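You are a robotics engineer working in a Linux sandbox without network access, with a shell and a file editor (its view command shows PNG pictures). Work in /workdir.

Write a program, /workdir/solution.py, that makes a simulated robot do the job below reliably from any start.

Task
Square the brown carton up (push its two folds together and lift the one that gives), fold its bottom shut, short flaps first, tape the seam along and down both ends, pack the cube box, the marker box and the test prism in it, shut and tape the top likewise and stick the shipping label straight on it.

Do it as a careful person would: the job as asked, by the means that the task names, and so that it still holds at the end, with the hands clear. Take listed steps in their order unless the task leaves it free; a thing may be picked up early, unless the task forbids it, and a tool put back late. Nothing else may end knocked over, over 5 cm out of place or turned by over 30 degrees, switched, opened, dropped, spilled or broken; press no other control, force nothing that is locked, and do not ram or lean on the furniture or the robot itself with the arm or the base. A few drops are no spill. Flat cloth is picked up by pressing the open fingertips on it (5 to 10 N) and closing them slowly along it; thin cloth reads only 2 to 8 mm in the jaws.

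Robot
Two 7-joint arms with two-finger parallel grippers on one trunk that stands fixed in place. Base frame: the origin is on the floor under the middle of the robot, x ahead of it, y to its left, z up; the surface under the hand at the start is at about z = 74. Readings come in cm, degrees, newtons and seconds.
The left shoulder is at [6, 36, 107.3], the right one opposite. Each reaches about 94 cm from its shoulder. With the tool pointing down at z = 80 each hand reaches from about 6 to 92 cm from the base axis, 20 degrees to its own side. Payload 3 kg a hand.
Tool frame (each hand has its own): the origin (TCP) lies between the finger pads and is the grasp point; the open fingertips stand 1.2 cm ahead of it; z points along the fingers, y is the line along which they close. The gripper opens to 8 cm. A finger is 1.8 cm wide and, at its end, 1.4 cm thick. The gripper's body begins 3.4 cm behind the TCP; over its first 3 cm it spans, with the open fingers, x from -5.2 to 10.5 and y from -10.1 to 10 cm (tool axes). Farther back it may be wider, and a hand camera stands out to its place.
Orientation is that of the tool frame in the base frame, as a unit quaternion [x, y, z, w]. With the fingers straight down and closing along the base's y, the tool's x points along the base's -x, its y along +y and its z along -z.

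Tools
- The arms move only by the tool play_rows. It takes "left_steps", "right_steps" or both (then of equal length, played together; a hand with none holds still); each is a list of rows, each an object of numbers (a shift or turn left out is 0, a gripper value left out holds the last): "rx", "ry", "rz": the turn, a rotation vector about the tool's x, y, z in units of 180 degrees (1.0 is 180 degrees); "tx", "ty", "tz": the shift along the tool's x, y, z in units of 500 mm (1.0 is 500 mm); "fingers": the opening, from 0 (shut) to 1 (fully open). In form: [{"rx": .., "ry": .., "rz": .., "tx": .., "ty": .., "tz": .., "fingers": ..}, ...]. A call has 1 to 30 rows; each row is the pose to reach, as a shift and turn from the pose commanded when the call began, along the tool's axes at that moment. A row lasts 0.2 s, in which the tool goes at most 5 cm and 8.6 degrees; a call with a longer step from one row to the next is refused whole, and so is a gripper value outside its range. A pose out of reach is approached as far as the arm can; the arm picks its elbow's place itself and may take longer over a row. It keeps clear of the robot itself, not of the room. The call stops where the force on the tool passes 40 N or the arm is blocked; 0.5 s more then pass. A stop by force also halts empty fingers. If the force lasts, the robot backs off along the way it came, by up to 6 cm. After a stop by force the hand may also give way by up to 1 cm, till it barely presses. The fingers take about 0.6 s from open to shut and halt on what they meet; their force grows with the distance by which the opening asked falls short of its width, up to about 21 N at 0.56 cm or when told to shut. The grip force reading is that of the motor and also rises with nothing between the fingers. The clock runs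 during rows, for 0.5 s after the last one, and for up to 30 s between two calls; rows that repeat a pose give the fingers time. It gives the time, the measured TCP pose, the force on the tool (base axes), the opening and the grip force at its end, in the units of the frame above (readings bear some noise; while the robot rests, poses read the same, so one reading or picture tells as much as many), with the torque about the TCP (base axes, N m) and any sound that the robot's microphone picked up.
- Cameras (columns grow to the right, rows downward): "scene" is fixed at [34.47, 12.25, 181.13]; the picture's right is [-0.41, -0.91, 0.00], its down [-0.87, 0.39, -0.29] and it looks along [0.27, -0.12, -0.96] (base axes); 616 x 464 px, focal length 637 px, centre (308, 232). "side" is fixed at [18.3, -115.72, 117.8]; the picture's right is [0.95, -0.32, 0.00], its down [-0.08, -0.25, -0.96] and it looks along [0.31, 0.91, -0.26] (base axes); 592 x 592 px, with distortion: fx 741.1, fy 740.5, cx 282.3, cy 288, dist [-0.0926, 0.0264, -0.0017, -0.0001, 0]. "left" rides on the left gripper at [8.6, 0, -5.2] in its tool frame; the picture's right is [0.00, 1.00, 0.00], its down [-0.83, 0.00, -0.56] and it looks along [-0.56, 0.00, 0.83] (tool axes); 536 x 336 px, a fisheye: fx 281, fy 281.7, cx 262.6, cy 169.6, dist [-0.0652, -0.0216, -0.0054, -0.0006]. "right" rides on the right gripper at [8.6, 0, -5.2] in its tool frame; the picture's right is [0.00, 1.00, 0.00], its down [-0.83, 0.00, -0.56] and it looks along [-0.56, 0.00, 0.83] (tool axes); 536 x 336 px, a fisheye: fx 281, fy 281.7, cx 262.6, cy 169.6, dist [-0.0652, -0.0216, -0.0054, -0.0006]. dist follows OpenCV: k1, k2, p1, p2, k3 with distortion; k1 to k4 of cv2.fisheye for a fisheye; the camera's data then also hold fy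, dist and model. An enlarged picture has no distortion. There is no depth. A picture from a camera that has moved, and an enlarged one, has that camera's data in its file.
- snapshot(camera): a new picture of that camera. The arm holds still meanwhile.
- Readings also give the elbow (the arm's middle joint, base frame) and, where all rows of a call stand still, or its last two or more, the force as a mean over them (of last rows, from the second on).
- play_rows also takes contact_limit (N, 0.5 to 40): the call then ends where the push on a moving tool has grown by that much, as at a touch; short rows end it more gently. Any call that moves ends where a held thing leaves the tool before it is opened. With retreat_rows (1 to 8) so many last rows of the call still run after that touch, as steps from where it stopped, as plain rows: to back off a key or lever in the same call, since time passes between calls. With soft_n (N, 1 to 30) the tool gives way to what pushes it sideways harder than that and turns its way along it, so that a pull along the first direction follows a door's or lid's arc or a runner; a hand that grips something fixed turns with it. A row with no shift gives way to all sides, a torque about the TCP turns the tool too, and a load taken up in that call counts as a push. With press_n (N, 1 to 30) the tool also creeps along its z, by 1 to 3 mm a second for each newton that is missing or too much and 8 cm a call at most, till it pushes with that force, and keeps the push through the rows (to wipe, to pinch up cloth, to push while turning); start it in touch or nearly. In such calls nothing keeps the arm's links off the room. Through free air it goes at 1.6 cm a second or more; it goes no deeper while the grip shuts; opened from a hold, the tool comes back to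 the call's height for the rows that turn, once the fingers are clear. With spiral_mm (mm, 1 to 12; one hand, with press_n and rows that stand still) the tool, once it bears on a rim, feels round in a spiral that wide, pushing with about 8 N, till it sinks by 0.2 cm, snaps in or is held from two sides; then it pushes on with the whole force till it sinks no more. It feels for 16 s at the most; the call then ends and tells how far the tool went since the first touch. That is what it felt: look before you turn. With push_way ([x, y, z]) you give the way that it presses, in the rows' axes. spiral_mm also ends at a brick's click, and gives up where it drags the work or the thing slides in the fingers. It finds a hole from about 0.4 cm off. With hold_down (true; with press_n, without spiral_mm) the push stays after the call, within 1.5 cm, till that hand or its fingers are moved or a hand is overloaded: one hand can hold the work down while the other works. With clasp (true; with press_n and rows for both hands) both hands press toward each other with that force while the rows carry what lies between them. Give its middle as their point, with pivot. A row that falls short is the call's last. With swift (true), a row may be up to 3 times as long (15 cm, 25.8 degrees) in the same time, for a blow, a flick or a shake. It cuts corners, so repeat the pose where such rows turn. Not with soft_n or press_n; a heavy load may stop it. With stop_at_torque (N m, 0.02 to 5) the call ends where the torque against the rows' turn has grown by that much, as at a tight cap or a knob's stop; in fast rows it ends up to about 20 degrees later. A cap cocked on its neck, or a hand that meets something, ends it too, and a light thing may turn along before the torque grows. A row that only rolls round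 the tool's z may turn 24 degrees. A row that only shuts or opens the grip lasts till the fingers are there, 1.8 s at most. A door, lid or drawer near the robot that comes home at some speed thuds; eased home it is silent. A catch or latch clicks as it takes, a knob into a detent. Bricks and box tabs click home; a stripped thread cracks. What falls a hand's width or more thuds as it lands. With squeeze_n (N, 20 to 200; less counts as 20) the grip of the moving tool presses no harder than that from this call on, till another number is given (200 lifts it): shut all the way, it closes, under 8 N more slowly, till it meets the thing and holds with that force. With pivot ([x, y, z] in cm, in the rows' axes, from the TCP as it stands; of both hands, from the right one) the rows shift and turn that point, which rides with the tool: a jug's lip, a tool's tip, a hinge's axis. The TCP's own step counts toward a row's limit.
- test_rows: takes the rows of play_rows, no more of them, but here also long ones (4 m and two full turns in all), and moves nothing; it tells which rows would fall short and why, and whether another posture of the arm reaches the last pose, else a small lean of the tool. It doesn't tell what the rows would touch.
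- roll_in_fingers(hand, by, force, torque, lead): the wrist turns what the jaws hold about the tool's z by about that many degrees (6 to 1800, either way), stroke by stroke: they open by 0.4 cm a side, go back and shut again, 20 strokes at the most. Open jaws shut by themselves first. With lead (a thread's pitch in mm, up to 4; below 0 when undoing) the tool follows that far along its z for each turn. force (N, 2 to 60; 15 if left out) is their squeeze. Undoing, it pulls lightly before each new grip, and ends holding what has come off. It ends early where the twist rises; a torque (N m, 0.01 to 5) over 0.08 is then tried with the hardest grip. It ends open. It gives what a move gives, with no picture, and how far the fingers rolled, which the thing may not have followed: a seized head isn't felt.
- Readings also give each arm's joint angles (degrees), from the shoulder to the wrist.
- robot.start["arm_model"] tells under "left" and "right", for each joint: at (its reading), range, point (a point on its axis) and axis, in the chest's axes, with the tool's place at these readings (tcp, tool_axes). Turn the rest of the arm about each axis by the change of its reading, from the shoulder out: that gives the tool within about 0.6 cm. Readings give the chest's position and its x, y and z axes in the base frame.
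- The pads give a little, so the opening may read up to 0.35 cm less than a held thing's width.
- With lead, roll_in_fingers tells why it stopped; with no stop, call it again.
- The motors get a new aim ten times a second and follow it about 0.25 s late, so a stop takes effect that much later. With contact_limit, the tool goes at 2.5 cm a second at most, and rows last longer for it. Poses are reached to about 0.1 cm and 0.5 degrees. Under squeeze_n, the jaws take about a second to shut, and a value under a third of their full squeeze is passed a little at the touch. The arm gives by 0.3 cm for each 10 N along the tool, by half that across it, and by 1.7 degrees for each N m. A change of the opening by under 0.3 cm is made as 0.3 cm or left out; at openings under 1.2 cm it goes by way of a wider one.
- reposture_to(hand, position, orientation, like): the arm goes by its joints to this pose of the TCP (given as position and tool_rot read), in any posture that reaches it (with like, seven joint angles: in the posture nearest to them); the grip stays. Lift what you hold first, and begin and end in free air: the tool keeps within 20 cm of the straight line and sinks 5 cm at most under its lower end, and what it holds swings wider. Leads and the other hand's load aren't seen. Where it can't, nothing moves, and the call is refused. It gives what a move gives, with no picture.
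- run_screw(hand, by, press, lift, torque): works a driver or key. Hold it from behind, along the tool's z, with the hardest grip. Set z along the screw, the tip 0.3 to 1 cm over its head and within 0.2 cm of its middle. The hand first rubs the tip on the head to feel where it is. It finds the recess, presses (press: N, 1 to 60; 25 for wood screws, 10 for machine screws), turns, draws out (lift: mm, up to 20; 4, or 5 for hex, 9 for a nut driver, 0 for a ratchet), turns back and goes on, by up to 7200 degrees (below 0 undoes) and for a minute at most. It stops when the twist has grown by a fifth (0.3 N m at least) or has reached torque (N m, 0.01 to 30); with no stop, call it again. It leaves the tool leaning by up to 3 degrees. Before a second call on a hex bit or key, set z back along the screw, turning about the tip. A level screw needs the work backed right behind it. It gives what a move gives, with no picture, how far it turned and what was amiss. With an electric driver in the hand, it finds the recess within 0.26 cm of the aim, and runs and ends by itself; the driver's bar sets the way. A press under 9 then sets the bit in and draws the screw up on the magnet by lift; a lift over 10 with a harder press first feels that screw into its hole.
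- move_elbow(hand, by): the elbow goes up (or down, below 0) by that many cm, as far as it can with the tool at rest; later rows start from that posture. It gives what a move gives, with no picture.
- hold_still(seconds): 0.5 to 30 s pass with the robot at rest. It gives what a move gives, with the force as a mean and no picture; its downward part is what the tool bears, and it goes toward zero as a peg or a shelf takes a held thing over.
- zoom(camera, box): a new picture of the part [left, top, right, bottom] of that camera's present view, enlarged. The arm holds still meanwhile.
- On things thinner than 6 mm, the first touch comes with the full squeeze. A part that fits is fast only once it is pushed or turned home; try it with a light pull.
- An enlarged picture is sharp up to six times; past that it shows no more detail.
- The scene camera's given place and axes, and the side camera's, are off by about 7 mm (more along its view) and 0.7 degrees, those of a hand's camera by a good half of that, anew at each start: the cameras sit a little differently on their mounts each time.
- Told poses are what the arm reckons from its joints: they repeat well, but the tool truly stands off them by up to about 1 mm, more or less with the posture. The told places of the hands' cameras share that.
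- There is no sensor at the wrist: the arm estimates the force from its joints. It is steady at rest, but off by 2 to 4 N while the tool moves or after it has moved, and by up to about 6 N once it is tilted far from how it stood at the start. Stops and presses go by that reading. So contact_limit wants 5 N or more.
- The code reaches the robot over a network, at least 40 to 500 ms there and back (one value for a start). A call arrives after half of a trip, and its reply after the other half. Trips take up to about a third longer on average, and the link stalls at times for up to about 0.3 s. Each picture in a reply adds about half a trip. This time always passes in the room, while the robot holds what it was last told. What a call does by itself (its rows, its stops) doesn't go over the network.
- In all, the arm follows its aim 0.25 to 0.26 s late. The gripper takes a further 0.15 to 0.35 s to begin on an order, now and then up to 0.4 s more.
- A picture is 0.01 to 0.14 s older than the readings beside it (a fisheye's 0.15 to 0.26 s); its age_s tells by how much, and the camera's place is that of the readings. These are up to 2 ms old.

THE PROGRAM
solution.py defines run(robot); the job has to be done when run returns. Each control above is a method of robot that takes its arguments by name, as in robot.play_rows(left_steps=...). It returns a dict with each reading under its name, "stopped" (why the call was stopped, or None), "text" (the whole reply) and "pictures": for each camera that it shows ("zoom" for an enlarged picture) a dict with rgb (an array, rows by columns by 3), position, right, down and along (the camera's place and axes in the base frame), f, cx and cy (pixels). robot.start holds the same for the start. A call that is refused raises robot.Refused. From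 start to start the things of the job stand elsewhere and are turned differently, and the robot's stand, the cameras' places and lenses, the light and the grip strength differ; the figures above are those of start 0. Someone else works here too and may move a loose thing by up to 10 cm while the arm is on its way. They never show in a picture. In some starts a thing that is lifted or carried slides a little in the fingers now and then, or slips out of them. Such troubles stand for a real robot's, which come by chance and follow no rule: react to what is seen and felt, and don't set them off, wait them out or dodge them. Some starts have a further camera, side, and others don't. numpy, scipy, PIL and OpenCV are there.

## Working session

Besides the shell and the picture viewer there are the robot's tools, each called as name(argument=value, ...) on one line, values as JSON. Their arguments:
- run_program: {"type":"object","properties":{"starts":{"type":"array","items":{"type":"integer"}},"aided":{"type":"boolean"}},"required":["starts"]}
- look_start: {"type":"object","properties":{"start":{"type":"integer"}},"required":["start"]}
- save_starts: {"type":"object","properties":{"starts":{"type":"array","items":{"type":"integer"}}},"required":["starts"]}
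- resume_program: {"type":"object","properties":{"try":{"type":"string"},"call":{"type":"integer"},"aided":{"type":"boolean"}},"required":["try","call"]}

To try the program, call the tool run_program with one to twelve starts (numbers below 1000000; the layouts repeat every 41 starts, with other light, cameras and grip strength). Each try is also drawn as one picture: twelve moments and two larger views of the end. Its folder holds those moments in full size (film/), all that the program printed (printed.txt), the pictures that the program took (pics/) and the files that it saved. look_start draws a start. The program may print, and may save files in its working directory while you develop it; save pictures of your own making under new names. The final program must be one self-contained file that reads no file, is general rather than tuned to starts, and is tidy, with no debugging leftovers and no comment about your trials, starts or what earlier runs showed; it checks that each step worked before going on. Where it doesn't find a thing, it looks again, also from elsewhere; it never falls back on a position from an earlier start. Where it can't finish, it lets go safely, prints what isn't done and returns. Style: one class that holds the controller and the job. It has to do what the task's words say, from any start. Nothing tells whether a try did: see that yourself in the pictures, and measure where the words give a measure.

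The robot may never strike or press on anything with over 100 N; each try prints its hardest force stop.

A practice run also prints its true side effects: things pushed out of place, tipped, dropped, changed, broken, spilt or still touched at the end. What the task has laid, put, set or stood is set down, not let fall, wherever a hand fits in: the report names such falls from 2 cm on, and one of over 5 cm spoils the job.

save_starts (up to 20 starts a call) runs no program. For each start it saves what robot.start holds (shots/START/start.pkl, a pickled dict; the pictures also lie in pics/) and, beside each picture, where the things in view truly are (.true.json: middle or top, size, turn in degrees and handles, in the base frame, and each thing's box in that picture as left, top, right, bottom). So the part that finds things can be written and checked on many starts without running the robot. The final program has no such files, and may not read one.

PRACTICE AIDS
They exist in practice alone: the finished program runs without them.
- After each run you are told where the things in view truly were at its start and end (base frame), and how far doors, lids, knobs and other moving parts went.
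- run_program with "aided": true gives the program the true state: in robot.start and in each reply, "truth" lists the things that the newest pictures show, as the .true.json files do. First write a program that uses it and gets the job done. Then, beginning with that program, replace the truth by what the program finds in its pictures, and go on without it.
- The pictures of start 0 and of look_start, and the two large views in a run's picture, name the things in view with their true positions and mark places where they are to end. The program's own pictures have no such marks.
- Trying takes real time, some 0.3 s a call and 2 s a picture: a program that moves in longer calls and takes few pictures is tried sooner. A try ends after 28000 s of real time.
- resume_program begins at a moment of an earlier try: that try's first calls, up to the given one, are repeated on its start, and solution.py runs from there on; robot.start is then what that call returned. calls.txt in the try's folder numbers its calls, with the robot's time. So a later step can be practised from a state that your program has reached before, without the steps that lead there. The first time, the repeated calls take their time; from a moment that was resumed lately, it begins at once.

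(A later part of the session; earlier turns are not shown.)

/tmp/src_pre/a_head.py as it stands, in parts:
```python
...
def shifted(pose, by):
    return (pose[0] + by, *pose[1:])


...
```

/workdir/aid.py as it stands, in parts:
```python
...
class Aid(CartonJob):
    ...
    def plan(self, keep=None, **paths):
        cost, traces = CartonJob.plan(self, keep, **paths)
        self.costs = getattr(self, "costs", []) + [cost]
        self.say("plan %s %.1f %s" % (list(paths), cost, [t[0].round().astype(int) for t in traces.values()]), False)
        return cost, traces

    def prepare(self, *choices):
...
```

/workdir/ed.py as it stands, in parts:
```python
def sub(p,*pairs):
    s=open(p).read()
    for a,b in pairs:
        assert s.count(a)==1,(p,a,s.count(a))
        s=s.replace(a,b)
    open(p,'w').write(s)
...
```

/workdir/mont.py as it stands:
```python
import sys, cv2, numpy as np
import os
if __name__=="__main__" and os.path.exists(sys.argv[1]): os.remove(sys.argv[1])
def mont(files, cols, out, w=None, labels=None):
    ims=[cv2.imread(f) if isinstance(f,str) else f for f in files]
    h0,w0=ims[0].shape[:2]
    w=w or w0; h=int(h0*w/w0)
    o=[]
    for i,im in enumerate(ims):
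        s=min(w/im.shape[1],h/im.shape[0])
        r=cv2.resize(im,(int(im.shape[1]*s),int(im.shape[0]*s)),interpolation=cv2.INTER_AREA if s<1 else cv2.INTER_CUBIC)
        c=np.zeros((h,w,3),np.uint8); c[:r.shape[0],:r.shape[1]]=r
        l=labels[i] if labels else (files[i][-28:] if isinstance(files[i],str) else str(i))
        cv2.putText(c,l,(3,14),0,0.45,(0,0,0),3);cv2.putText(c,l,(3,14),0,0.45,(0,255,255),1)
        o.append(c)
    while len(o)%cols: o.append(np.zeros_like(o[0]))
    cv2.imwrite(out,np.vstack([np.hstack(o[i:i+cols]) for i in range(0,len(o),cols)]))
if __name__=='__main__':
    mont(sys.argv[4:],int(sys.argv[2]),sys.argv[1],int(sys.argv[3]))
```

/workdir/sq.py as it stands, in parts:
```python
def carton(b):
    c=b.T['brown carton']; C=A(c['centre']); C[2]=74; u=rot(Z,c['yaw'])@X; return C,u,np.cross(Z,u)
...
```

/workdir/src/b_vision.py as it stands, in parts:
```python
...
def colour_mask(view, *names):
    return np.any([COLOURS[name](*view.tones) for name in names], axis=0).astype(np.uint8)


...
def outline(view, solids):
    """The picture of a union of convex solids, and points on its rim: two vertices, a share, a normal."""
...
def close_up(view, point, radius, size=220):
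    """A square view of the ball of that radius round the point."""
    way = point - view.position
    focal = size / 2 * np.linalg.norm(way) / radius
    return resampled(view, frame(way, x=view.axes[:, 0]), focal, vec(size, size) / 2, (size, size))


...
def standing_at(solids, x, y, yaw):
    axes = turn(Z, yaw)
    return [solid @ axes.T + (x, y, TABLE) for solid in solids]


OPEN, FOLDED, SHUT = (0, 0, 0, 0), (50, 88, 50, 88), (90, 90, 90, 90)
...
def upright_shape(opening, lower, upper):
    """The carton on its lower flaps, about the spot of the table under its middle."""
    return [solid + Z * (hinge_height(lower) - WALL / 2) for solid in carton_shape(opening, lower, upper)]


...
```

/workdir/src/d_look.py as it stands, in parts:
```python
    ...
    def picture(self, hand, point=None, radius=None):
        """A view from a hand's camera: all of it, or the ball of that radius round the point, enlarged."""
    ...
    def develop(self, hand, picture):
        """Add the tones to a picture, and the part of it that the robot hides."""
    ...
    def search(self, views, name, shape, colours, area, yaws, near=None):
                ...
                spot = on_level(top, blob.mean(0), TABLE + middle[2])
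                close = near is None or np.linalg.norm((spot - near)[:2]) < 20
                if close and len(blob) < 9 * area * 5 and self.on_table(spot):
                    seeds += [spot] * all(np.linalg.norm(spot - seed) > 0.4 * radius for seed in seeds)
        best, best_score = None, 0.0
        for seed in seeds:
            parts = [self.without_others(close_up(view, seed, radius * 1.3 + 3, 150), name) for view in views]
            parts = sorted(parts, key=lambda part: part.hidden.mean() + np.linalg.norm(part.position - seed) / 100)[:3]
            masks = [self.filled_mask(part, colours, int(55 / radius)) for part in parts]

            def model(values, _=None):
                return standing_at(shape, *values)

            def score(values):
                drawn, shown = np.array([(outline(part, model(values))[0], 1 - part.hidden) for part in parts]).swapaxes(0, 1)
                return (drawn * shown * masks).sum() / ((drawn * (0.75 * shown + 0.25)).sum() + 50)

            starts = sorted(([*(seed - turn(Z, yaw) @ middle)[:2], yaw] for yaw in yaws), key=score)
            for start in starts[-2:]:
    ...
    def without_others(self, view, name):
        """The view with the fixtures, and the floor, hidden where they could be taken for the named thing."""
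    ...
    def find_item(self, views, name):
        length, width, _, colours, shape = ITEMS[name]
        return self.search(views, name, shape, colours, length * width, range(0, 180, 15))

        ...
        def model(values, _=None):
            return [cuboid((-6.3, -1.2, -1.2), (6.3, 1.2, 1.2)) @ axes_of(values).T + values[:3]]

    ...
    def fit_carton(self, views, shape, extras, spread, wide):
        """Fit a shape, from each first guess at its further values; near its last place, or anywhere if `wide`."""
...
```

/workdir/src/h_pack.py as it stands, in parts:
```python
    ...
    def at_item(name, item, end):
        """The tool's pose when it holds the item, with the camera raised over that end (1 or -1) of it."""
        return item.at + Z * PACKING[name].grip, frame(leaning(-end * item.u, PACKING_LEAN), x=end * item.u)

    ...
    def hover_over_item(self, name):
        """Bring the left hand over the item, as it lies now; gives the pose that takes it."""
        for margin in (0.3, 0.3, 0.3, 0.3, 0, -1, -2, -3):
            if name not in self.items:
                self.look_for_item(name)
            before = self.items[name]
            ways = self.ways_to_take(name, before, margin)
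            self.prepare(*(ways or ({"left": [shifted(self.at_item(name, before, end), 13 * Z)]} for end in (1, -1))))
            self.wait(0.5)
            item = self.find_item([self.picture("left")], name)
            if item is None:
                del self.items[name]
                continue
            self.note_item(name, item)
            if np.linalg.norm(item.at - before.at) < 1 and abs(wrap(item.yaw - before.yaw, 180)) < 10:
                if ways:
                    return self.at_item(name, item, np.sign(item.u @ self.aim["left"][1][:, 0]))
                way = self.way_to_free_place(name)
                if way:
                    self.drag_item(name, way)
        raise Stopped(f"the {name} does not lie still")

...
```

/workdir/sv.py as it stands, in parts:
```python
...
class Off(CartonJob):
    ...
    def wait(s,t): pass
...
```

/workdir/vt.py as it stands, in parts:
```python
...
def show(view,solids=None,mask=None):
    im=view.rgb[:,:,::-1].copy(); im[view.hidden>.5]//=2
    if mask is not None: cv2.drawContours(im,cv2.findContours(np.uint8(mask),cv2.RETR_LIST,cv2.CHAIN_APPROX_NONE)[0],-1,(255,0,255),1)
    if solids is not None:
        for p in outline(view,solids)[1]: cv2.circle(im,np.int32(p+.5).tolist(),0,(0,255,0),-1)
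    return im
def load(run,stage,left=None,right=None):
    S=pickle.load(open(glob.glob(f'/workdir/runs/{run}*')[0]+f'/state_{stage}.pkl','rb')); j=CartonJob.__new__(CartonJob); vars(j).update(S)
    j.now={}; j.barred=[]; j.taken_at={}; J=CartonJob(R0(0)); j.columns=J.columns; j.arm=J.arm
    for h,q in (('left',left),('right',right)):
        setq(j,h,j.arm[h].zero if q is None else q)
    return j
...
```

```bash
cd /workdir; python - <<'E'
from ed import *
sub('src/h_pack.py',('''            self.prepare(*(ways or ({"left": [shifted(self.at_item(name, before, end), 13 * Z)]} for end in (1, -1))))
            self.wait(0.5)
            item = self.find_item([self.picture("left")], name)
            if item is None:
''','''            above = ways or [{"left": [shifted(self.at_item(name, before, end), 13 * Z)]} for end in (1, -1)]
            item = None
            if ways or min(self.plan(**way)[0] for way in above) < 60:
                self.prepare(*above)
                self.wait(0.5)
                item = self.find_item([self.picture("left")], name)
            if item is None:
'''))
sub('src/d_look.py',('''                drawn, shown = np.array([(outline(part, model(values))[0], 1 - part.hidden) for part in parts]).swapaxes(0, 1)
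                return (drawn * shown * masks).sum() / ((drawn * (0.75 * shown + 0.25)).sum() + 50)
''','''                drawn = np.array([outline(part, model(values))[0] for part in parts])
                return (drawn * shown * masks).sum() / ((drawn * (0.75 * shown + 0.25)).sum() + 50)
'''),('''int(55 / radius)) for part in parts]
''','''int(55 / radius)) for part in parts]
            shown = 1 - np.array([part.hidden for part in parts])
'''))
E
cat src/f_fold.py; awk '/== short2/{f=1} f' runs/080_start17/log.txt | head -40 | cut -c1-330
```

```text
    # ------------------------------------------------------------ folding flaps

    def hinge(self):
        """The middle between the folds of the upper long flaps."""
        return self.carton.at + Z * hinge_height(self.lower)

    def work_on_flaps(self, action, wanted, flaps, trouble):
        """Do an action till the pictures show these upper flaps near the angles wanted."""
        for _ in range(3):
            before = self.carton.flaps
            wanted = [wanted[i] if i in flaps else before[i] for i in range(4)]
            self.attempt(action)
            now = self.look_at_upright(self.lower, wanted, before).flaps
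            if all(now[i] / wanted[i] > 1 - 14 / abs(wanted[i]) for i in flaps):
                return
        raise RuntimeError(trouble)

    def at_long_flaps(self, path, leans):
        """Bring a hand to each long flap, with the leans that suit the arms best; gives their paths."""
        choices = [{"left": path(2, left), "right": path(0, right)} for left, right in leans]
        return choices[self.prepare(*choices)]

    def splay(self):
        """Bend both long flaps outward, so that the hands can get at the short ones and into the carton."""
        carton, hinge = self.carton, self.hinge()

        def path(flap, leans):
            side = carton.v * (flap - 1)

            def pose(angle, reach=6.5, inset=0.0):
                lean = np.interp(angle, (10, 60), leans)
                axes = frame(leaning(side, lean), x=side)
                inset += (FLAP - reach) * sin(max(lean - angle, 0))
                tip = hinge + side * (WIDTH / 2 + reach * sin(angle) - inset) + Z * reach * cos(angle)
                return tip - axes @ (0.9, 0, TIP), axes, 0

            start = pose(0, inset=1.3)
            return [shifted(start, -7 * start[1][:, 2]), start, *(pose(a) for a in np.linspace(0, 90, 13)),
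                    *(pose(a, 6.5 + (90 - a) / 25) for a in np.linspace(80, 20, 6)), shifted(pose(20), 8 * Z)]

        paths = self.at_long_flaps(path, (((0, 0), (20, 0)), ((0, -15), (20, 0))))
        self.move(step=1.5, **stretch(paths, 0, 2))
        self.move(step=1, **stretch(paths, 2, 15))
        self.move(step=1.5, **stretch(paths, 15, None))
        self.note_carton(carton, upright_shape(90, self.lower, (-50, 0, -50, 0)))

    def spread_long_flaps(self):
        self.work_on_flaps(self.splay, (-47, 0, -47, 0), (0, 2), "the long flaps do not stay out of the way")

    def fold_short_flap(self, end):
        """Take the flap at that end (1 or -1) down by its edge; then pinch it to its wall, so that it stays level."""
        carton = self.carton
        inward, axes = -end * carton.u, frame(-Z, x=-carton.v)
        hinge = self.hinge() - CARD * Z - inward * LENGTH / 2 + carton.v * 2

        def pose(angle, reach, offset, opening=0.0, press=0.15):
            way, face = inward * sin(angle) + Z * cos(angle), Z * sin(angle) - inward * cos(angle)
            touch = hinge + way * reach + face * CARD
            return touch + inward * (offset - opening / 2) + Z * (TIP - press), axes, opening

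        def by_edge(angle):
            if angle > 90:
                return pose(angle, SHORT_FLAP - 2, 1.4)
            return pose(angle, SHORT_FLAP, -0.6, press=np.interp(angle, (25, 60), (0.35, 0.15)))

        def by_face(angle):
            if angle < 90:
                return pose(angle, 5.8, -1.4, 6.5)
            return pose(angle, 4.4, 0, np.interp(angle, (132, 150, 153), (6.5, 2.8, 2.4)))

        above = [shifted(by_edge(0), 7 * Z), shifted(by_edge(0), 1.5 * Z)]
        first = [by_edge(a) for a in (*range(0, 121, 6), *range(110, 50, -10))] + [shifted(by_edge(60), 1.5 * Z)]
        second = [by_face(a) for a in (*range(50, 131, 5), *range(132, 154, 3))]
        back = second[-9::-2] + [shifted(second[0], 10 * Z)]
        if carton.flaps[2 - end] < 45:
            self.prepare({"right": above + first + second + back})
            self.move(step=2, right=above)
            self.move(step=0.4, right=first[:1])
            self.move(step=0.9, right=first[1:] + [shifted(first[-1], Z)])
        else:
            self.prepare({"right": back[::-1] + back})
        self.move(step=2, right=[shifted(second[0], 3 * Z)])
        self.move(step=0.9, right=second)
        self.wait(8)
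        self.grip(right=6.5)
        self.move(step=1.5, right=back)

    def fold_short_flaps(self):
        for end in (1, -1):
            self.work_on_flaps(lambda: self.fold_short_flap(end), SHUT, [2 - end], "a short flap does not stay down")

    def sweep_long_flaps(self):
        """Sweep both long flaps in at once; slowly where they meet the corners of the short ones."""
        carton, hinge = self.carton, self.hinge()

        def path(flap, leans):
            side, splayed = carton.v * (flap - 1), min(carton.flaps[flap], -5)

            def pose(angle, off=0.0):
                lean = np.interp(angle, (-45, -10, 0, 20, 45), (leans[0], 0, 0, 0.65 * leans[1], leans[1]))
                axes = frame(leaning(side, lean), x=side)
                way, face = Z * cos(angle) - side * sin(angle), side * cos(angle) + Z * sin(angle)
                root = hinge + side * (WIDTH / 2 + off) + face * CARD - way * np.interp(angle, (-47, -20), (0, 0.15))
                if angle <= 0:
                    return root + way * FLAP + axes @ (0.9, 0, 1.5 - TIP), axes, 0
                edge = 0.9 * np.clip(axes[:, 0] @ face * 8, -1, 1)
                return root + way * np.interp(angle, (20, 60), (6.5, 4.7)) + axes @ (edge, 0, -TIP), axes, 0

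            angles = np.linspace(splayed, 0, 10).tolist() + [*range(5, 86, 5), 92]
            return [shifted(pose(splayed, 1.5), 8 * Z), pose(splayed, 1.5), *map(pose, angles),
                    *map(pose, (60, 45, 30)), shifted(pose(30), 8 * Z + 5 * side)]

        paths = self.at_long_flaps(path, (((0, 30), (0, 35)), ((0, 15), (0, 45)), ((-10, 5), (0, 50))))
        self.move(step=2, **stretch(paths, 0, 2))
        self.move(step=1, rest=0, **stretch(paths, 2, 15))
        self.move(step=0.13, rest=0, **stretch(paths, 15, 21))
        self.move(step=1, **stretch(paths, 21, -4))
        self.wait(10)
        self.move(step=1.5, **stretch(paths, -4, None))

    def fold_long_flaps(self):
        """Fold the long flaps in; if the short ones are in their way, fold those again first."""
        for least in (43, 43, 40, 36):
            before = self.carton.flaps
            self.attempt(self.sweep_long_flaps)
            flaps = self.look_at_upright(self.lower, FOLDED, before, (-10, 85, -10, 85)).flaps
            if min(flaps[::2]) > least:
                return
            if -35 < max(flaps[::2]) < 15:
                self.spread_long_flaps()
                self.fold_short_flaps()
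        raise RuntimeError("the long flaps do not fold in")

    def swivel(self, yaw):
        """Turn the standing carton on the spot, between the open fingers of both hands at its end walls."""
        carton, hinge = self.carton, self.hinge()

        def path(end):
            def pose(turned, off):
                out = end * turn(Z, turned)[:, 0]
                axes = frame(leaning(out, 22), x=out)
                return hinge - 2 * Z + out * (LENGTH / 2 + CARD + off) - axes @ (-0.9, 0, TIP), axes, 8

            return [shifted(pose(carton.yaw, 4), 9 * Z), pose(carton.yaw, 1.5),
                    *(pose(a, -0.15) for a in np.linspace(carton.yaw, yaw, 9)),
                    pose(yaw, 1.5), shifted(pose(yaw, 4), 9 * Z)]

        paths = {"left": path(-1), "right": path(1)}
        self.prepare(paths)
        self.move(step=2, **stretch(paths, 0, 2))
        self.move(step=0.6, **stretch(paths, 2, -1))
        self.note_carton(place(*carton.at[:2], yaw), carton.shape)
        self.move(step=2, **stretch(paths, -1, None))
## == short2 call 370 t 1017 cpu 2
## plan ['left', 'right'] 5.4 [array([ -1,  62,  60,  60, -51,  82, -87]), array([-69, -54,  78, 140,  57,  70, -72])]
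## plan ['left', 'right'] 5.0 [array([ -1,  62,  60,  60, -51,  82, -87]), array([-69, -54,  78, 140,  57,  70, -72])]
## plan ['left', 'right'] 4.8 [array([ -1,  61,  61,  64, -61,  82, -82]), array([-69, -54,  78, 140,  57,  70, -72])]
371 repo t1023 l[ 56.9  -2.3 105.3] F[-0.3  0.8 -0.9] g7.98 q[ 13  21  32  96 -27  72 -56] r[ 46.2 -36.  115. ] F[0.1 2.4 0.1] g6.47 q[ 15 -32 -15 139  -2  68 -56]
372 repo t1025 l[72.6 -1.5 97.5] F[ 0.7 -0.7  1. ] g7.98 q[  0  60  59  64 -59  81 -82] r[ 46.2 -36.  115. ] F[ 0.4  2.2 -0.9] g6.47 q[ 15 -32 -15 139  -2  68 -56]
373 repo t1028 l[72.6 -1.6 97.5] F[ 1.6  0.1 -0.4] g7.98 q[  0  60  59  64 -59  81 -82] r[ 45.4 -25.9 117.5] F[-0.6  0.   0.6] g6.47 q[-26 -43  31 139  28  69 -64]
374 repo t1030 l[72.6 -1.6 97.5] F[ 2.1 -0.3 -0.4] g7.98 q[  0  60  59  64 -59  81 -82] r[ 49.4 -24.8  97.5] F[-0.3  0.8 -0.5] g6.47 q[-68 -49  78 140  54  66 -69]
375 play t1033 l[72.6 -1.6 89.5] F[ 1.  -1.6 -1.5] g0.00 q[  0  64  55  67 -61  74 -80] r[ 49.3 -24.9  89.5] F[-0.6  1.4 -0.3] g0.00 q[-75 -48  93 142  63  57 -73]
376 play t1036 l[68.2 -6.  91.8] F[ 3.5  2.  -1.7] g0.00 q[ -1  64  60  69 -54  75 -79] r[ 53.8 -20.4  91.9] F[-3.3  1.4 -0.7] g0.00 q[-83 -32 101 134  44  49 -57] !None ['left hand out of reach, approached as far as the arm can: row 10 (row 10: the arm would meet the other arm; short by 0.5 cm and 0.0 degrees)']
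## ! 376  left hand out of reach, approached as far as the arm can: row 10 (row 10: the arm would meet the other arm; short by 0.5
## STOPPED 376 in sweep_long_flaps: a move was stopped (a pose is out of reach)
377 play t1038 l[68.2 -6.  91.8] F[ 3.2  2.  -1.3] g0.00 q[ -1  64  60  69 -54  76 -79] r[ 53.8 -20.4  91.9] F[-2.6  0.1  0.4] g2.48 q[-83 -32 101 134  43  49 -57]
378 play t1041 l[68.3 -5.9 91.8] F[ 2.9  1.8 -0.7] g0.00 q[ -1  64  60  69 -54  76 -79] r[ 53.8 -20.4 101.1] F[-0.2  1.2 -0.1] g2.48 q[-69 -31  82 130  36  60 -53]
379 play t1043 l[68.3 -5.9 91.8] F[ 2.7  1.5 -0.6] g2.48 q[ -1  64  60  69 -54  76 -79] r[ 53.8 -20.4 101.1] F[-0.   1.3 -0.1] g2.48 q[-69 -31  82 130  36  60 -53]
380 play t1045 l[ 68.3  -6.  101. ] F[-0.7  0.3 -0.3] g2.48 q[  0  59  64  63 -51  84 -82] r[ 53.8 -20.4 101.1] F[-0.2  1.3 -0.3] g2.48 q[-69 -31  82 130  36  60 -53]
381 repo t1048 l[ 57.9   9.  100.4] F[ 0.6 -0.4 -0.9] g2.48 q[-21  30  53 100  -8  78 -49] r[ 53.8 -20.3 101. ] F[-0.3  2.6  1.4] g2.48 q[-69 -31  82 130  36  60 -53]
382 repo t1050 l[ 62.7   7.8 122. ] F[ 1.4 -0.3  0.5] g2.48 q[-12  12  35  87  18  78 -42] r[ 53.8 -20.3 101. ] F[-0.3  2.   0.1] g2.48 q[-69 -31  82 130  36  60 -53]
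383 repo t1052 l[ 46.1  10.  115. ] F[1.  0.1 0.3] g2.48 q[ 27 -19   4 129   6  63 -30] r[ 53.8 -20.3 101.1] F[ 0.2  2.7 -0.1] g2.48 q[-69 -31  82 130  36  60 -53]
384 repo t1054 l[ 46.2  10.  114.9] F[1.4 0.4 0.7] g2.48 q[ 27 -19   5 129   6  63 -30] r[ 49.8 -27.1 115.4] F[-0.4  1.6  0.1] g2.48 q[-24 -30  32 134  16  64 -53]
385 repo t1057 l[ 46.2  10.  115. ] F[ 1.2 -0.1  0.6] g2.48 q[ 27 -19   5 129   6  63 -30] r[ 46.2 -36.  115. ] F[ 0.7  2.2 -0.1] g2.48 q[ 14 -32 -14 138  -1  68 -57]
386 hold t1058 l[ 46.1  10.  115. ] F[1.  0.1 0.6] g2.48 q[ 27 -19   5 129   6  63 -30] r[ 46.2 -36.  115. ] F[1.2 1.9 0.2] g2.48 q[ 14 -32 -14 138  -1  68 -57]
## saw [ 60.2 -14.1] y-45.5 o92.1 f[-21.  88. -25.  87.] s0.92 | C[65.7, -8.2, 79.3] y-45 t90 I[59.9, -14.0, 74.8] w[87.7] b-,-,-,- t-25,92,-21,84 
## plan ['left', 'right'] 4.4 [array([ 12,  48,  41,  70, -31,  73, -83]), array([103, -65, -82, 139, -74,  57,  19])]
## plan ['left', 'right'] 4.4 [array([ 12,  48,  41,  70, -31,  73, -83]), array([103, -65, -82, 139, -74,  57,  19])]
389 repo t1064 l[ 64.3 -10.1  99.1] F[0.8 0.9 0. ] g2.48 q[ 13  47  40  70 -29  73 -84] r[ 46.2 -36.  115. ] F[0.1 1.4 0.4] g2.48 q[ 14 -32 -14 138  -1  68 -57]
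390 repo t1066 l[ 64.3 -10.   99.1] F[0.5 0.9 0.1] g2.48 q[ 13  47  40  70 -29  73 -84] r[ 50.6 -35.6 115.6] F[-0.9  2.  -0.9] g2.48 q[ 59 -49 -49 138 -38  63 -18]
391 repo t1069 l[ 64.3 -10.   99.1] F[ 0.6  0.2 -1.2] g2.48 q[ 13  47  40  70 -29  73 -84] r[ 54.4 -19.8  98.9] F[-0.7  0.7  0.3] g2.48 q[102 -61 -83 139 -72  54  18]
392 play t1071 l[ 64.3 -10.1  92.1] F[-0.7 -0.1  1.1] g0.00 q[ 13  51  38  73 -31  66 -83] r[ 56.  -18.2  92.4] F[-1.   1.9  0.7] g0.00 q[111 -61 -95 136 -80  48  22]
393 play t1076 l[69.8 -4.8 85.7] F[0.5 1.1 5.8] g0.00 q[ 17  55  27  72 -43  60 -79] r[ 50.4 -23.7  85.9] F[-0.8  1.   4.4] g0.00 q[111 -56 -99 139 -72  60  18]
394 play t1080 l[66.8 -7.7 99.7] F[ 0.8  0.7 -0.1] g0.00 q[ 12  47  38  68 -32  74 -86] r[ 53.3 -21.  100. ] F[-0.4  0.8 -0.2] g0.00 q[100 -60 -80 139 -66  59  15]
395 repo t1084 l[ 46.2  10.  115. ] F[ 1.5  0.  -1.5] g0.00 q[ 27 -19   4 129   6  63 -30] r[ 53.3 -20.9 100. ] F[ 0.5  2.7 -0.3] g0.00 q[100 -60 -80 139 -66  59  15]
396 repo t1086 l[ 46.2  10.  115. ] F[ 0.8  0.6 -0.7] g0.00 q[ 27 -19   5 129   6  63 -30] r[ 50.  -34.6 114.8] F[ 0.   1.1 -2. ] g0.00 q[ 55 -44 -46 139 -31  62 -22]
397 repo t1088 l[ 46.2  10.  115. ] F[0.4 1.7 0.2] g0.00 q[ 27 -19   4 129   6  63 -30] r[ 46.2 -36.  115. ] F[0.4 1.8 0.6] g0.00 q[ 14 -32 -14 139  -1  68 -56]
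398 hold t1090 l[ 46.2  10.  115. ] F[0.4 1.7 0.2] g0.00 q[ 27 -19   5 129   6  63 -30] r[ 46.2 -36.  115. ] F[0.3 1.6 0.1] g0.00 q[ 14 -32 -14 139  -1  68 -56]
## saw [ 60.2 -14.2] y-45.4 o92.3 f[-46.  91. -50.  91.] s0.90 | C[65.7, -8.2, 79.3] y-45 t90 I[59.9, -14.0, 74.8] w[87.7] b-,-,-,- t-48,92,-45,84 
## plan ['right'] 1.0 [array([ 17,  22,  -4, 100,   2,  58, -32])]
401 repo t1094 l[ 46.2  10.  115. ] F[-0.1  0.6  1.1] g0.00 q[ 27 -19   4 129   6  63 -30] r[ 69.7 -20.9  99.2] F[-0.1  1.8  1.2] g0.00 q[ 16  22  -4 100   1  58 -32]
402 play t1096 l[ 46.2  10.  115. ] F[ 0.1 -0.   0.8] g0.00 q[ 27 -19   5 129   6  63 -30] r[ 69.6 -20.8  92.2] F[0.5 1.  0. ] g6.51 q[ 16  28  -3 103   2  50 -32]
403 play t1103 l[ 46.2  10.  115. ] F[ 0.3 -0.4  0.8] g0.00 q[ 27 -19   5 129   6  63 -30] r[ 68.6 -19.8  81.7] F[1.5 0.1 2.2] g2.34 q[ 16  37  -2 105   2  38 -32] !stopped in row 29 (right hand): the held thing left the tool; the commanded pose is now the measured one []
```

```bash
cd /workdir; awk '/== short2/{f=1} f' runs/080_start17/log.txt | tail -n +41 | grep -v "^## plan\| repo \| hold " | cut -c1-330 | awk '/^##/ || /!/' | head -40; echo; awk '/== short2/{f=1} /== long2/{f=0} f' runs/080_start42/log.txt | grep -v "^## plan\| repo \| hold " | awk '/^##/ || /!/' | cut -c1-330; grep -h "would meet" runs/07*/log.txt runs/06*/log.txt | grep -v "^##" | sed 's/.*!None//' | cut -c1-200 | sort | uniq -c
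```

```text
## saw [ 61.2 -14.7] y-48.2 o91.7 f[-46.  94. -49.  95.] s0.90 | C[67.1, -9.1, 79.3] y-48 t90 I[61.0, -14.5, 74.8] w[87.7] b-,-,-,- t-48,92,-45,84 
## saw [ 60.3 -14.1] y-48.9 o92.4 f[-46.  97. -48.  94.] s0.92 | C[66.2, -8.5, 79.3] y-49 t90 I[60.0, -13.9, 74.8] w[87.7] b-,-,-,- t-48,92,-45,85 
427 play t1176 l[68.4 -7.  91.8] F[2.5 0.8 0.1] g0.00 q[  0  67  63  66 -57  77 -82] r[ 52.8 -20.6  92. ] F[-1.2 -0.9 -0.2] g0.00 q[-79 -39  96 135  52  54 -59] !None ['left hand out of reach, approached as far as the arm can: row 10 (row 10: the arm would meet the other arm; short by 0.7 cm and 0.0 degrees)']
## ! 427  left hand out of reach, approached as far as the arm can: row 10 (row 10: the arm would meet the other arm; short by 0.7
## STOPPED 427 in sweep_long_flaps: a move was stopped (a pose is out of reach)
## saw [ 59.4 -14.7] y-49.2 o92.0 f[-20.  88. -28.  87.] s0.91 | C[65.3, -9.2, 79.3] y-49 t90 I[59.2, -14.5, 74.8] w[87.7] b-,-,-,- t-28,92,-21,84 
## saw [ 59.4 -14.7] y-49.2 o92.1 f[-46.  91. -49.  91.] s0.91 | C[65.4, -9.2, 79.3] y-49 t90 I[59.2, -14.5, 74.8] w[87.7] b-,-,-,- t-48,92,-46,84 
## saw [ 60.3 -15.2] y-52.0 o92.2 f[-46.  93. -48.  95.] s0.93 | C[66.5, -9.9, 79.3] y-52 t90 I[60.1, -15.0, 74.8] w[87.7] b-,-,-,- t-48,92,-46,84 
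## saw [ 59.4 -14.6] y-52.6 o92.1 f[-46.  96. -48.  93.] s0.93 | C[65.6, -9.4, 79.3] y-52 t90 I[59.2, -14.4, 74.8] w[87.8] b-,-,-,- t-48,92,-46,85 
## saw [ 55.4 -18.1] y-56.7 o91.8 f[51. 91. 35. 89.] s0.93 | C[62.0, -13.5, 79.2] y-56 t90 I[55.2, -18.0, 74.8] w[88.2] b-,90,90,- t33,92,50,88 
## LOST C[61.7, -13.8, 79.2] y-57 t90 I[54.8, -18.3, 74.8] w[88.2] b-,90,90,- t46,92,50,88 
## FAILED in long2 call 511: the carton is not as it should be

## == short2 call 392 t 1047 cpu 2
398 play t1066 l[70.5 -3.  91.8] F[2.6 1.4 0.4] g0.00 q[ -5  68  66  67 -60  79 -77] r[ 57.1 -18.4  91.9] F[ 0.9 -3.6  0. ] g0.00 q[-89 -39 105 126  49  54 -62] !None ['left hand out of reach, approached as far as the arm can: row 10 (row 10: the arm would meet the other arm; short by 0.5 cm and 0.0 degrees)']
## ! 398  left hand out of reach, approached as far as the arm can: row 10 (row 10: the arm would meet the other arm; short by 0.5
## STOPPED 398 in sweep_long_flaps: a move was stopped (a pose is out of reach)
## saw [ 63.3 -11. ] y-41.7 o92.1 f[-23.  88. -24.  87.] s0.88 | C[68.3, -4.9, 79.2] y-41 t90 I[62.9, -11.0, 74.8] w[87.7] b-,-,-,- t-24,90,-25,84 
## saw [ 63.3 -11. ] y-41.8 o92.0 f[-42.  90. -47.  90.] s0.88 | C[68.3, -4.9, 79.2] y-42 t90 I[62.9, -11.0, 74.8] w[87.7] b-,-,-,- t-46,90,-46,84 
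## saw [ 64.3 -11.3] y-44.4 o91.8 f[-40.  93. -46.  93.] s0.86 | C[69.6, -5.4, 79.2] y-44 t90 I[63.9, -11.3, 74.8] w[87.7] b-,-,-,- t-46,91,-46,84 
## saw [ 63.2 -10.6] y-44.9 o92.0 f[-41.  96. -46.  93.] s0.88 | C[68.6, -4.8, 79.2] y-45 t90 I[62.9, -10.6, 74.8] w[87.7] b-,-,-,- t-46,91,-46,85 
446 play t1196 l[70.5 -3.3 91.9] F[ 1.6  0.3 -0.9] g0.00 q[ -3  65  61  66 -55  77 -82] r[ 56.3 -17.6  92. ] F[-0.6 -2.   0. ] g0.00 q[-87 -38 104 126  48  54 -58] !None ['left hand out of reach, approached as far as the arm can: row 10 (row 10: the arm would meet the other arm; short by 0.4 cm and 0.0 degrees)']
## ! 446  left hand out of reach, approached as far as the arm can: row 10 (row 10: the arm would meet the other arm; short by 0.4
## STOPPED 446 in sweep_long_flaps: a move was stopped (a pose is out of reach)
## saw [ 62.9 -10.8] y-45.2 o92.1 f[-21.  88. -23.  88.] s0.86 | C[68.3, -4.9, 79.2] y-45 t90 I[62.5, -10.7, 74.8] w[87.7] b-,-,-,- t-22,91,-24,84 
## saw [ 62.9 -10.8] y-45.3 o92.2 f[-41.  91. -47.  90.] s0.88 | C[68.3, -4.9, 79.2] y-45 t90 I[62.5, -10.7, 74.8] w[87.7] b-,-,-,- t-46,91,-46,84 
471 play t1256 l[ 48.7  12.  115. ] F[ 0.4 -1.8  0.4] g0.00 q[ 16 -17  11 127   8  63 -35] r[ 71.4 -16.6  81.8] F[3.  0.1 1.3] g2.35 q[ 18  42  -2  95   2  43 -30] !stopped in row 29 (right hand): the held thing left the tool; the commanded pose is now the measured one []
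## saw [ 63.8 -11.2] y-47.8 o91.8 f[-41.  93. -46.  93.] s0.89 | C[69.5, -5.7, 79.3] y-48 t90 I[63.4, -11.2, 74.8] w[87.7] b-,-,-,- t-46,92,-46,84 
## saw [ 62.8 -10.7] y-48.6 o92.0 f[-41.  95. -46.  93.] s0.87 | C[68.6, -5.2, 79.2] y-49 t90 I[62.4, -10.7, 74.8] w[87.7] b-,-,-,90 t-46,92,-45,85 
## saw [ 60.9 -12.4] y-50.3 o91.7 f[51. 91. 34. 89.] s0.89 | C[66.9, -7.2, 79.2] y-50 t90 I[60.6, -12.5, 74.8] w[88.3] b-,-,-,- t33,91,50,88 
## saw [ 60.3 -12.9] y-51.1 o91.8 f[52. 93. 42. 90.] s0.88 | C[66.4, -7.8, 79.2] y-51 t90 I[60.0, -13.0, 74.8] w[88.3] b-,-,-,- t41,91,50,88 
      1  ['left hand out of reach, approached as far as the arm can: row 10 (row 10: the arm would meet the other arm; short by 0.6 cm and 0.0 degrees)']
```

```bash
cd /workdir; sed -n 120,256p src/a_head.py
```

```text
    """A cuboid, as an obstacle."""
    return np.asarray(middle, float), axes, np.asarray(size, float) / 2


def slab(points):
    """The cuboid with these eight corners, which come in the order that corners() gives."""
    edges = points[[4, 2, 1]] - points[0]
    return block(points.mean(0), frame(edges[2], x=edges[0]), np.linalg.norm(edges, axis=1))


def corners(box):
    signs = np.array([(i, j, k) for i in (-1, 1) for j in (-1, 1) for k in (-1, 1)])
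    return box[0] + (signs * box[2]) @ box[1].T


def distance_to(points, box):
    d = np.abs((points - box[0]) @ box[1]) - box[2]
    return np.linalg.norm(np.maximum(d, 0), axis=-1) + np.minimum(d.max(-1), 0)


def place(x, y, yaw, **more):
    """Where a thing stands on the table."""
    axes = turn(Z, yaw)
    return SimpleNamespace(at=vec(x, y, TABLE), yaw=yaw, axes=axes, u=axes[:, 0], v=axes[:, 1], **more)


# ---------------------------------------------------------------- kinematics

# Spheres (place in the tool frame, radius) that cover the hand; the last eight stand for what it holds.
HAND_BALLS = [((0, 0, -13), 4.5), ((0, -6, -12.5), 3), ((0, -7.3, -6.7), 3.4), ((0, -2.5, -6.7), 3.4),
              ((0, 2.5, -6.7), 3.4), ((0, 7.3, -6.7), 3.4), ((9.3, 0, -6.3), 1.9), ((5.5, 0, -8), 1.2),
              ((-3.6, 0, -6.2), 2.1), ((0, -3.6, -1), 2.2), ((0, 3.6, -1), 2.2)] + [((0, 0, -1), 2)] * 8
LINK_BALLS = 18


def arm_model(data, origin, axes):
    """Joint axes of one arm in the base frame, and spheres that cover its links."""
    point = np.array(data["point"]) @ axes + origin
    axis = np.array([unit(a) for a in data["axis"]]) @ axes
    tcp = np.array(data["tcp"]) @ axes + origin
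    tool = Rotation.from_matrix((np.array(data["tool_axes"]) @ axes).T).as_matrix()
    fore, bulge = axis[4] * np.sign(axis[4] @ (point[4] - point[3])), -axis[5]
    balls = [(1, point[1] + 5.5 * axis[1], 6.5), (1, point[1] - 5.5 * axis[1], 6.5), (1, (point[1] + point[2]) / 2, 6),
             (2, point[2], 6), (2, point[3] + 5.5 * axis[3], 6.2), (3, point[3] - 5.5 * axis[3], 6.2),
             (3, point[4] - 36 * fore, 6), (4, point[4] - 27 * fore, 6), (4, point[4] - 19 * fore + 3 * bulge, 5.5),
             (4, point[4] - 10 * fore + 8 * bulge, 4), (4, point[4] + 8.5 * bulge, 5.3), (5, point[4], 5.4),
             (5, tcp - 24.5 * tool[:, 2], 5), (5, tcp - 18.5 * tool[:, 2], 5), (4, point[4] + 4.3 * bulge, 5.4)]
    balls += [(3, point[3] + share * (point[4] - point[3]), 6.5) for share in (0.35, 0.55, 0.75)]
    balls += [(6, tcp + tool @ at, radius) for at, radius in HAND_BALLS]
    link, ball, radius = map(np.array, zip(*balls))
    return SimpleNamespace(zero=np.array(data["at"]), limits=np.array(data["range"]), point=point, axis=axis,
                           skew=np.array([np.cross(np.eye(3), a) for a in axis]), tcp=tcp, tool=tool,
                           link=link, ball=ball, radius=radius.astype(float))


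def chain(arm, q):
    """Turn and shift of each link, for many postures at once."""
    a = np.radians(q - arm.zero)[:, :, None, None]
    own = np.eye(3) + np.sin(a) * arm.skew + (1 - np.cos(a)) * (arm.skew @ arm.skew)
    offset = arm.point - (own @ arm.point[:, :, None])[..., 0]
    axes, shift = own.copy(), offset.copy()
    for i in range(1, 7):
        shift[:, i] = shift[:, i - 1] + (axes[:, i - 1] @ offset[:, i, :, None])[..., 0]
        axes[:, i] = axes[:, i - 1] @ own[:, i]
    return axes, shift


def tool_pose(arm, q):
    axes, shift = chain(arm, q[None])
    return axes[0, 6] @ arm.tcp + shift[0, 6], axes[0, 6] @ arm.tool


def arm_balls(arm, q):
    axes, shift = chain(arm, q.reshape(-1, 7))
    balls = (axes[:, arm.link] @ arm.ball[:, :, None])[..., 0] + shift[:, arm.link]
    return balls.reshape(*q.shape[:-1], -1, 3)


def jacobian(arm, q):
    """Place and axes of the tool, and how they change with each joint; 30 cm count as much as a radian."""
    axes, shift = chain(arm, q)
    tcp = axes[:, 6] @ arm.tcp + shift[:, 6]
    point, axis = (axes @ arm.point[:, :, None])[..., 0] + shift, (axes @ arm.axis[:, :, None])[..., 0]
    return tcp, axes[:, 6] @ arm.tool, np.concatenate([np.cross(axis, tcp[:, None] - point) / 30, axis], 2)


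def agility(arm, q):
    """How far each posture is from one in which the tool can't move some way."""
    jac = jacobian(arm, q.reshape(-1, 7))[2]
    return np.sqrt(np.abs(np.linalg.eigvalsh(jac.transpose(0, 2, 1) @ jac)[:, 0])).reshape(q.shape[:-1])


def solve(arm, q, pose, rounds=3):
    """Least joint motions that take the postures q to the pose, and how far each falls short."""
    for _ in range(rounds):
        tcp, axes, jac = jacobian(arm, q)
        error = np.hstack([(pose[0] - tcp) / 30, Rotation.from_matrix(pose[1] @ axes.transpose(0, 2, 1)).as_rotvec()])
        size = np.linalg.norm(error, axis=1)
        error *= np.minimum(1, 0.4 / (size + 1e-9))[:, None]
        change = jac @ np.linalg.solve(jac.transpose(0, 2, 1) @ jac + 1e-3 * np.eye(6), error[..., None])
        q = np.clip(q + np.degrees(change[..., 0]), *arm.limits.T)
    return q, size * 30


def postures(arm, pose, near):
    """Distinct postures that reach the pose."""
    random = np.random.default_rng(0)
    q = arm.limits.mean(1) + random.uniform(-0.45, 0.45, (300, 7)) * np.ptp(arm.limits, axis=1)
    q[:, 3] = random.uniform(70, 150, len(q))
    q[:40] = near + random.normal(0, 1, (40, 7)) * np.linspace(0, 40, 40)[:, None]
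    q, short = solve(arm, q, pose, 30)
    q = q[short < 0.05]
    return q[np.sort(np.unique(np.round(q / 11), axis=0, return_index=True)[1])]


def follow(arm, q, poses):
    """How the postures q go along the poses, and how far each falls short at worst."""
    trace, worst = [], np.zeros(len(q))
    for pose in poses:
        q, short = solve(arm, q, pose)
        trace.append(q)
        worst = np.maximum(worst, short)
    return np.array(trace), worst


def ball_gap(a, a_radius, b, b_radius):
    """Gaps between two sets of spheres, pair by pair."""
    squared = (a * a).sum(-1)[..., None] + (b * b).sum(-1)[..., None, :] - 2 * a @ np.swapaxes(b, -1, -2)
    return np.sqrt(np.maximum(squared, 0)) - a_radius[:, None] - b_radius


def hand_gap(poses, boxes):
    """Least gap between a hand at these poses and the boxes."""
    at, radius = map(np.array, zip(*HAND_BALLS[:9], HAND_BALLS[-1]))
    balls = np.array([pose[0] + at @ pose[1].T for pose in poses])
    return min((distance_to(balls, box) - radius).min() for box in boxes)
```

```bash
cd /workdir; grep -h "out of reach" runs/0[5-8]*/log.txt | grep -v "^##" | sed 's/.*!None//' | cut -c1-260 | sort | uniq -c | head; cat > x5.py <<'E'
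from vt import *
import sys
run=sys.argv[1]; k=int(sys.argv[2])
S=pickle.load(open(glob.glob(f'runs/{run}*')[0]+'/views.pkl','rb'))
j=load(run,'failed'); print(j.carton.at,j.carton.yaw,j.carton.flaps)
V=[]
sel=[s for s in S if s[1]==sys.argv[3]]
print([(s[0],s[2]) for s in sel][-12:])
for n,st,h,p,now,T,*_ in [s for s in sel if k-4<s[0]<=k]:
    j.now=now; j.camera[h].rgb=p['rgb']; V.append(j.develop(h,p))
c=j.carton
ims=[]
for v in V:
    p=j.without_others(close_up(v,c.at+8*Z,27,400),'carton'); ims.append(show(p,standing_at(upright_shape(90,j.lower,(46,92,50,88)),54.9,-18.3,-57),colour_mask(p,'brown')))
cv2.imwrite('v/a.png',np.vstack([np.hstack(ims[:2]),np.hstack(ims[2:])]))
E
OMP_NUM_THREADS=1 python x5.py 080_start17 511 long2;  awk '/== short2/{f=1} f' runs/080_start17/log.txt | grep -v "^## plan" | grep -B24 LOST | cut -c1-200 | grep "play\|##"
```

```text
      1  ['left hand out of reach, approached as far as the arm can: row 10 (row 10: the arm would meet the other arm; short by 0.4 cm and 0.0 degrees)']
      2  ['left hand out of reach, approached as far as the arm can: row 10 (row 10: the arm would meet the other arm; short by 0.5 cm and 0.0 degrees)']
      1  ['left hand out of reach, approached as far as the arm can: row 10 (row 10: the arm would meet the other arm; short by 0.6 cm and 0.0 degrees)']
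      1  ['left hand out of reach, approached as far as the arm can: row 10 (row 10: the arm would meet the other arm; short by 0.7 cm and 0.0 degrees)']
      1  ['left hand out of reach, approached as far as the arm can: row 15 (row 15: the arm would meet the other arm; short by 2.1 cm and 6.0 degrees)']
      1  ['right hand out of reach, approached as far as the arm can: row 19 (row 19: joint 3, 6 at its end (1 is at the shoulder); short by 0.6 cm and 0.0 degrees)', 'heard: rip, rip, rip']
      2 <run_path>.Stopped: a move was stopped (a pose is out of reach)
[ 55.37 -18.13  74.  ] -56.73727432443967 [50.96 90.82 35.34 88.5 ]
[(461, 'left'), (462, 'right'), (472, 'left'), (473, 'right'), (490, 'left'), (491, 'right'), (507, 'left'), (508, 'right'), (510, 'left'), (511, 'right'), (516, 'right'), (526, 'right')]
484 play t1345 l[68.4 -7.8 98.8] F[0.6 0.1 0.5] g0.00 q[  3  65  66  57 -52  86 -90] r[ 50.  -21.8  98.1] F[-0.3  1.3 -0.7] g0.00 q[-41 -27  63 154  98  30 -97]
## saw [ 55.4 -18.1] y-56.7 o91.8 f[51. 91. 35. 89.] s0.93 | C[62.0, -13.5, 79.2] y-56 t90 I[55.2, -18.0, 74.8] w[88.2] b-,90,90,- t33,92,50,88 
496 play t1372 l[ 64.9 -11.9  92. ] F[ 0.6  0.3 -0. ] g0.00 q[  6  65  60  65 -53  76 -87] r[ 45.8 -24.4  92. ] F[0.5 2.  0.2] g0.00 q[ 99 -63 -84 147 -70  71  30]
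497 play t1376 l[ 61.9 -13.9  91.6] F[1.2 0.5 0.1] g0.00 q[  5  69  64  63 -44  78 -90] r[ 48.8 -22.5  91.7] F[-0.7  1.2 -0.5] g0.00 q[ 97 -66 -88 150 -87  56  36]
498 play t1383 l[ 60.4 -14.9  89. ] F[ 1.8 -0.7  3. ] g0.00 q[  4  76  68  59 -36  80 -95] r[ 50.4 -21.4  88.9] F[ 0.9  0.9 -0.4] g0.00 q[  96  -72 -100  151 -116   43   48]
499 play t1386 l[ 58.2 -16.4  86.5] F[0.3 0.8 8.1] g0.00 q[  4  78  68  63 -38  76 -92] r[ 52.5 -20.   86.2] F[ 0.6 -0.7  4.3] g0.00 q[ 103  -75 -104  145 -121   43   50]
501 play t1401 l[ 65.1 -11.8  98.4] F[ 0.4 -0.9  1.3] g0.00 q[ 10  71  66  42 -37  93 -98] r[ 45.5 -24.6  98.4] F[-0.6  1.8 -1.2] g0.00 q[ 80 -70 -76 160 -86  52  33]
## LOST C[61.7, -13.8, 79.2] y-57 t90 I[54.8, -18.3, 74.8] w[88.2] b-,90,90,- t46,92,50,88 Traceback (most recent call last):
  File "/workdir/x5.py", line 15, in <module>
    cv2.imwrite('v/a.png',np.vstack([np.hstack(ims[:2]),np.hstack(ims[2:])]))
                          ~~~~~~~~~^^^^^^^^^^^^^^^^^^^^^^^^^^^^^^^^^^^^^^^^^
    return _nx.concatenate(arrs, 0, dtype=dtype, casting=casting)
           ~~~~~~~~~~~~~~~^^^^^^^^^^^^^^^^^^^^^^^^^^^^^^^^^^^^^^^
ValueError: all the input array dimensions except for the concatenation axis must match exactly, but along dimension 1, the array at index 0 has size 800 and the array at index 1 has size 400
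```

View /workdir/v/a.png

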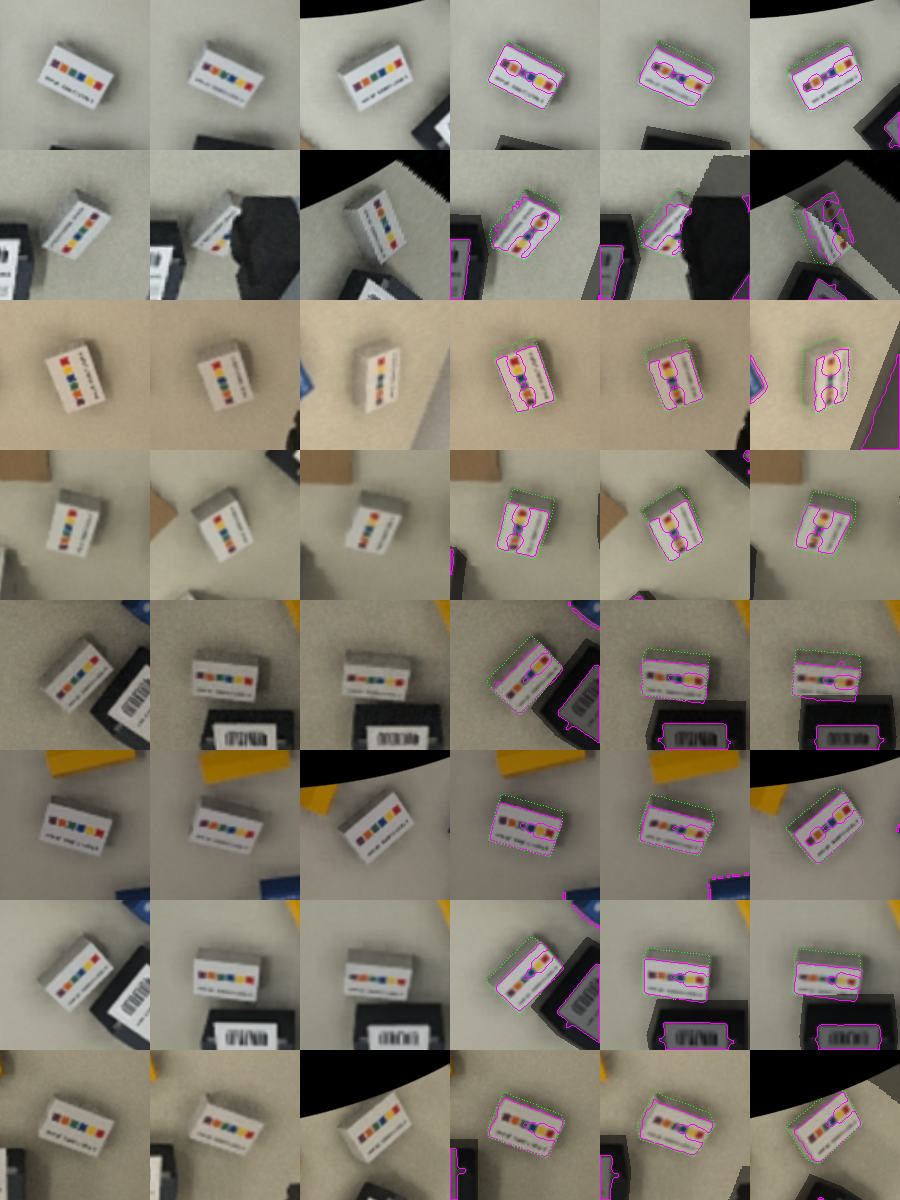

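```bash
cd /workdir; sed -i 's/k-4<s\[0\]<=k/k-5<s[0]<=k/' x5.py; cat >> x5.py <<'E'
for vs,wide in((V[:2],False),(V[2:],True)):
    r=j.fit_carton(vs,lambda values: upright_shape(values[0], j.lower, values[1:]),[[90,*u] for u in (FOLDED,c.flaps,(-10,85,-10,85))],[8]+[10]*4,wide); print(r and (r.at,r.yaw,r.flaps,r.score))
E
OMP_NUM_THREADS=1 python x5.py 080_start17 511 long2
```

```text
[ 55.37 -18.13  74.  ] -56.73727432443967 [50.96 90.82 35.34 88.5 ]
[(461, 'left'), (462, 'right'), (472, 'left'), (473, 'right'), (490, 'left'), (491, 'right'), (507, 'left'), (508, 'right'), (510, 'left'), (511, 'right'), (516, 'right'), (526, 'right')]
None
None
```

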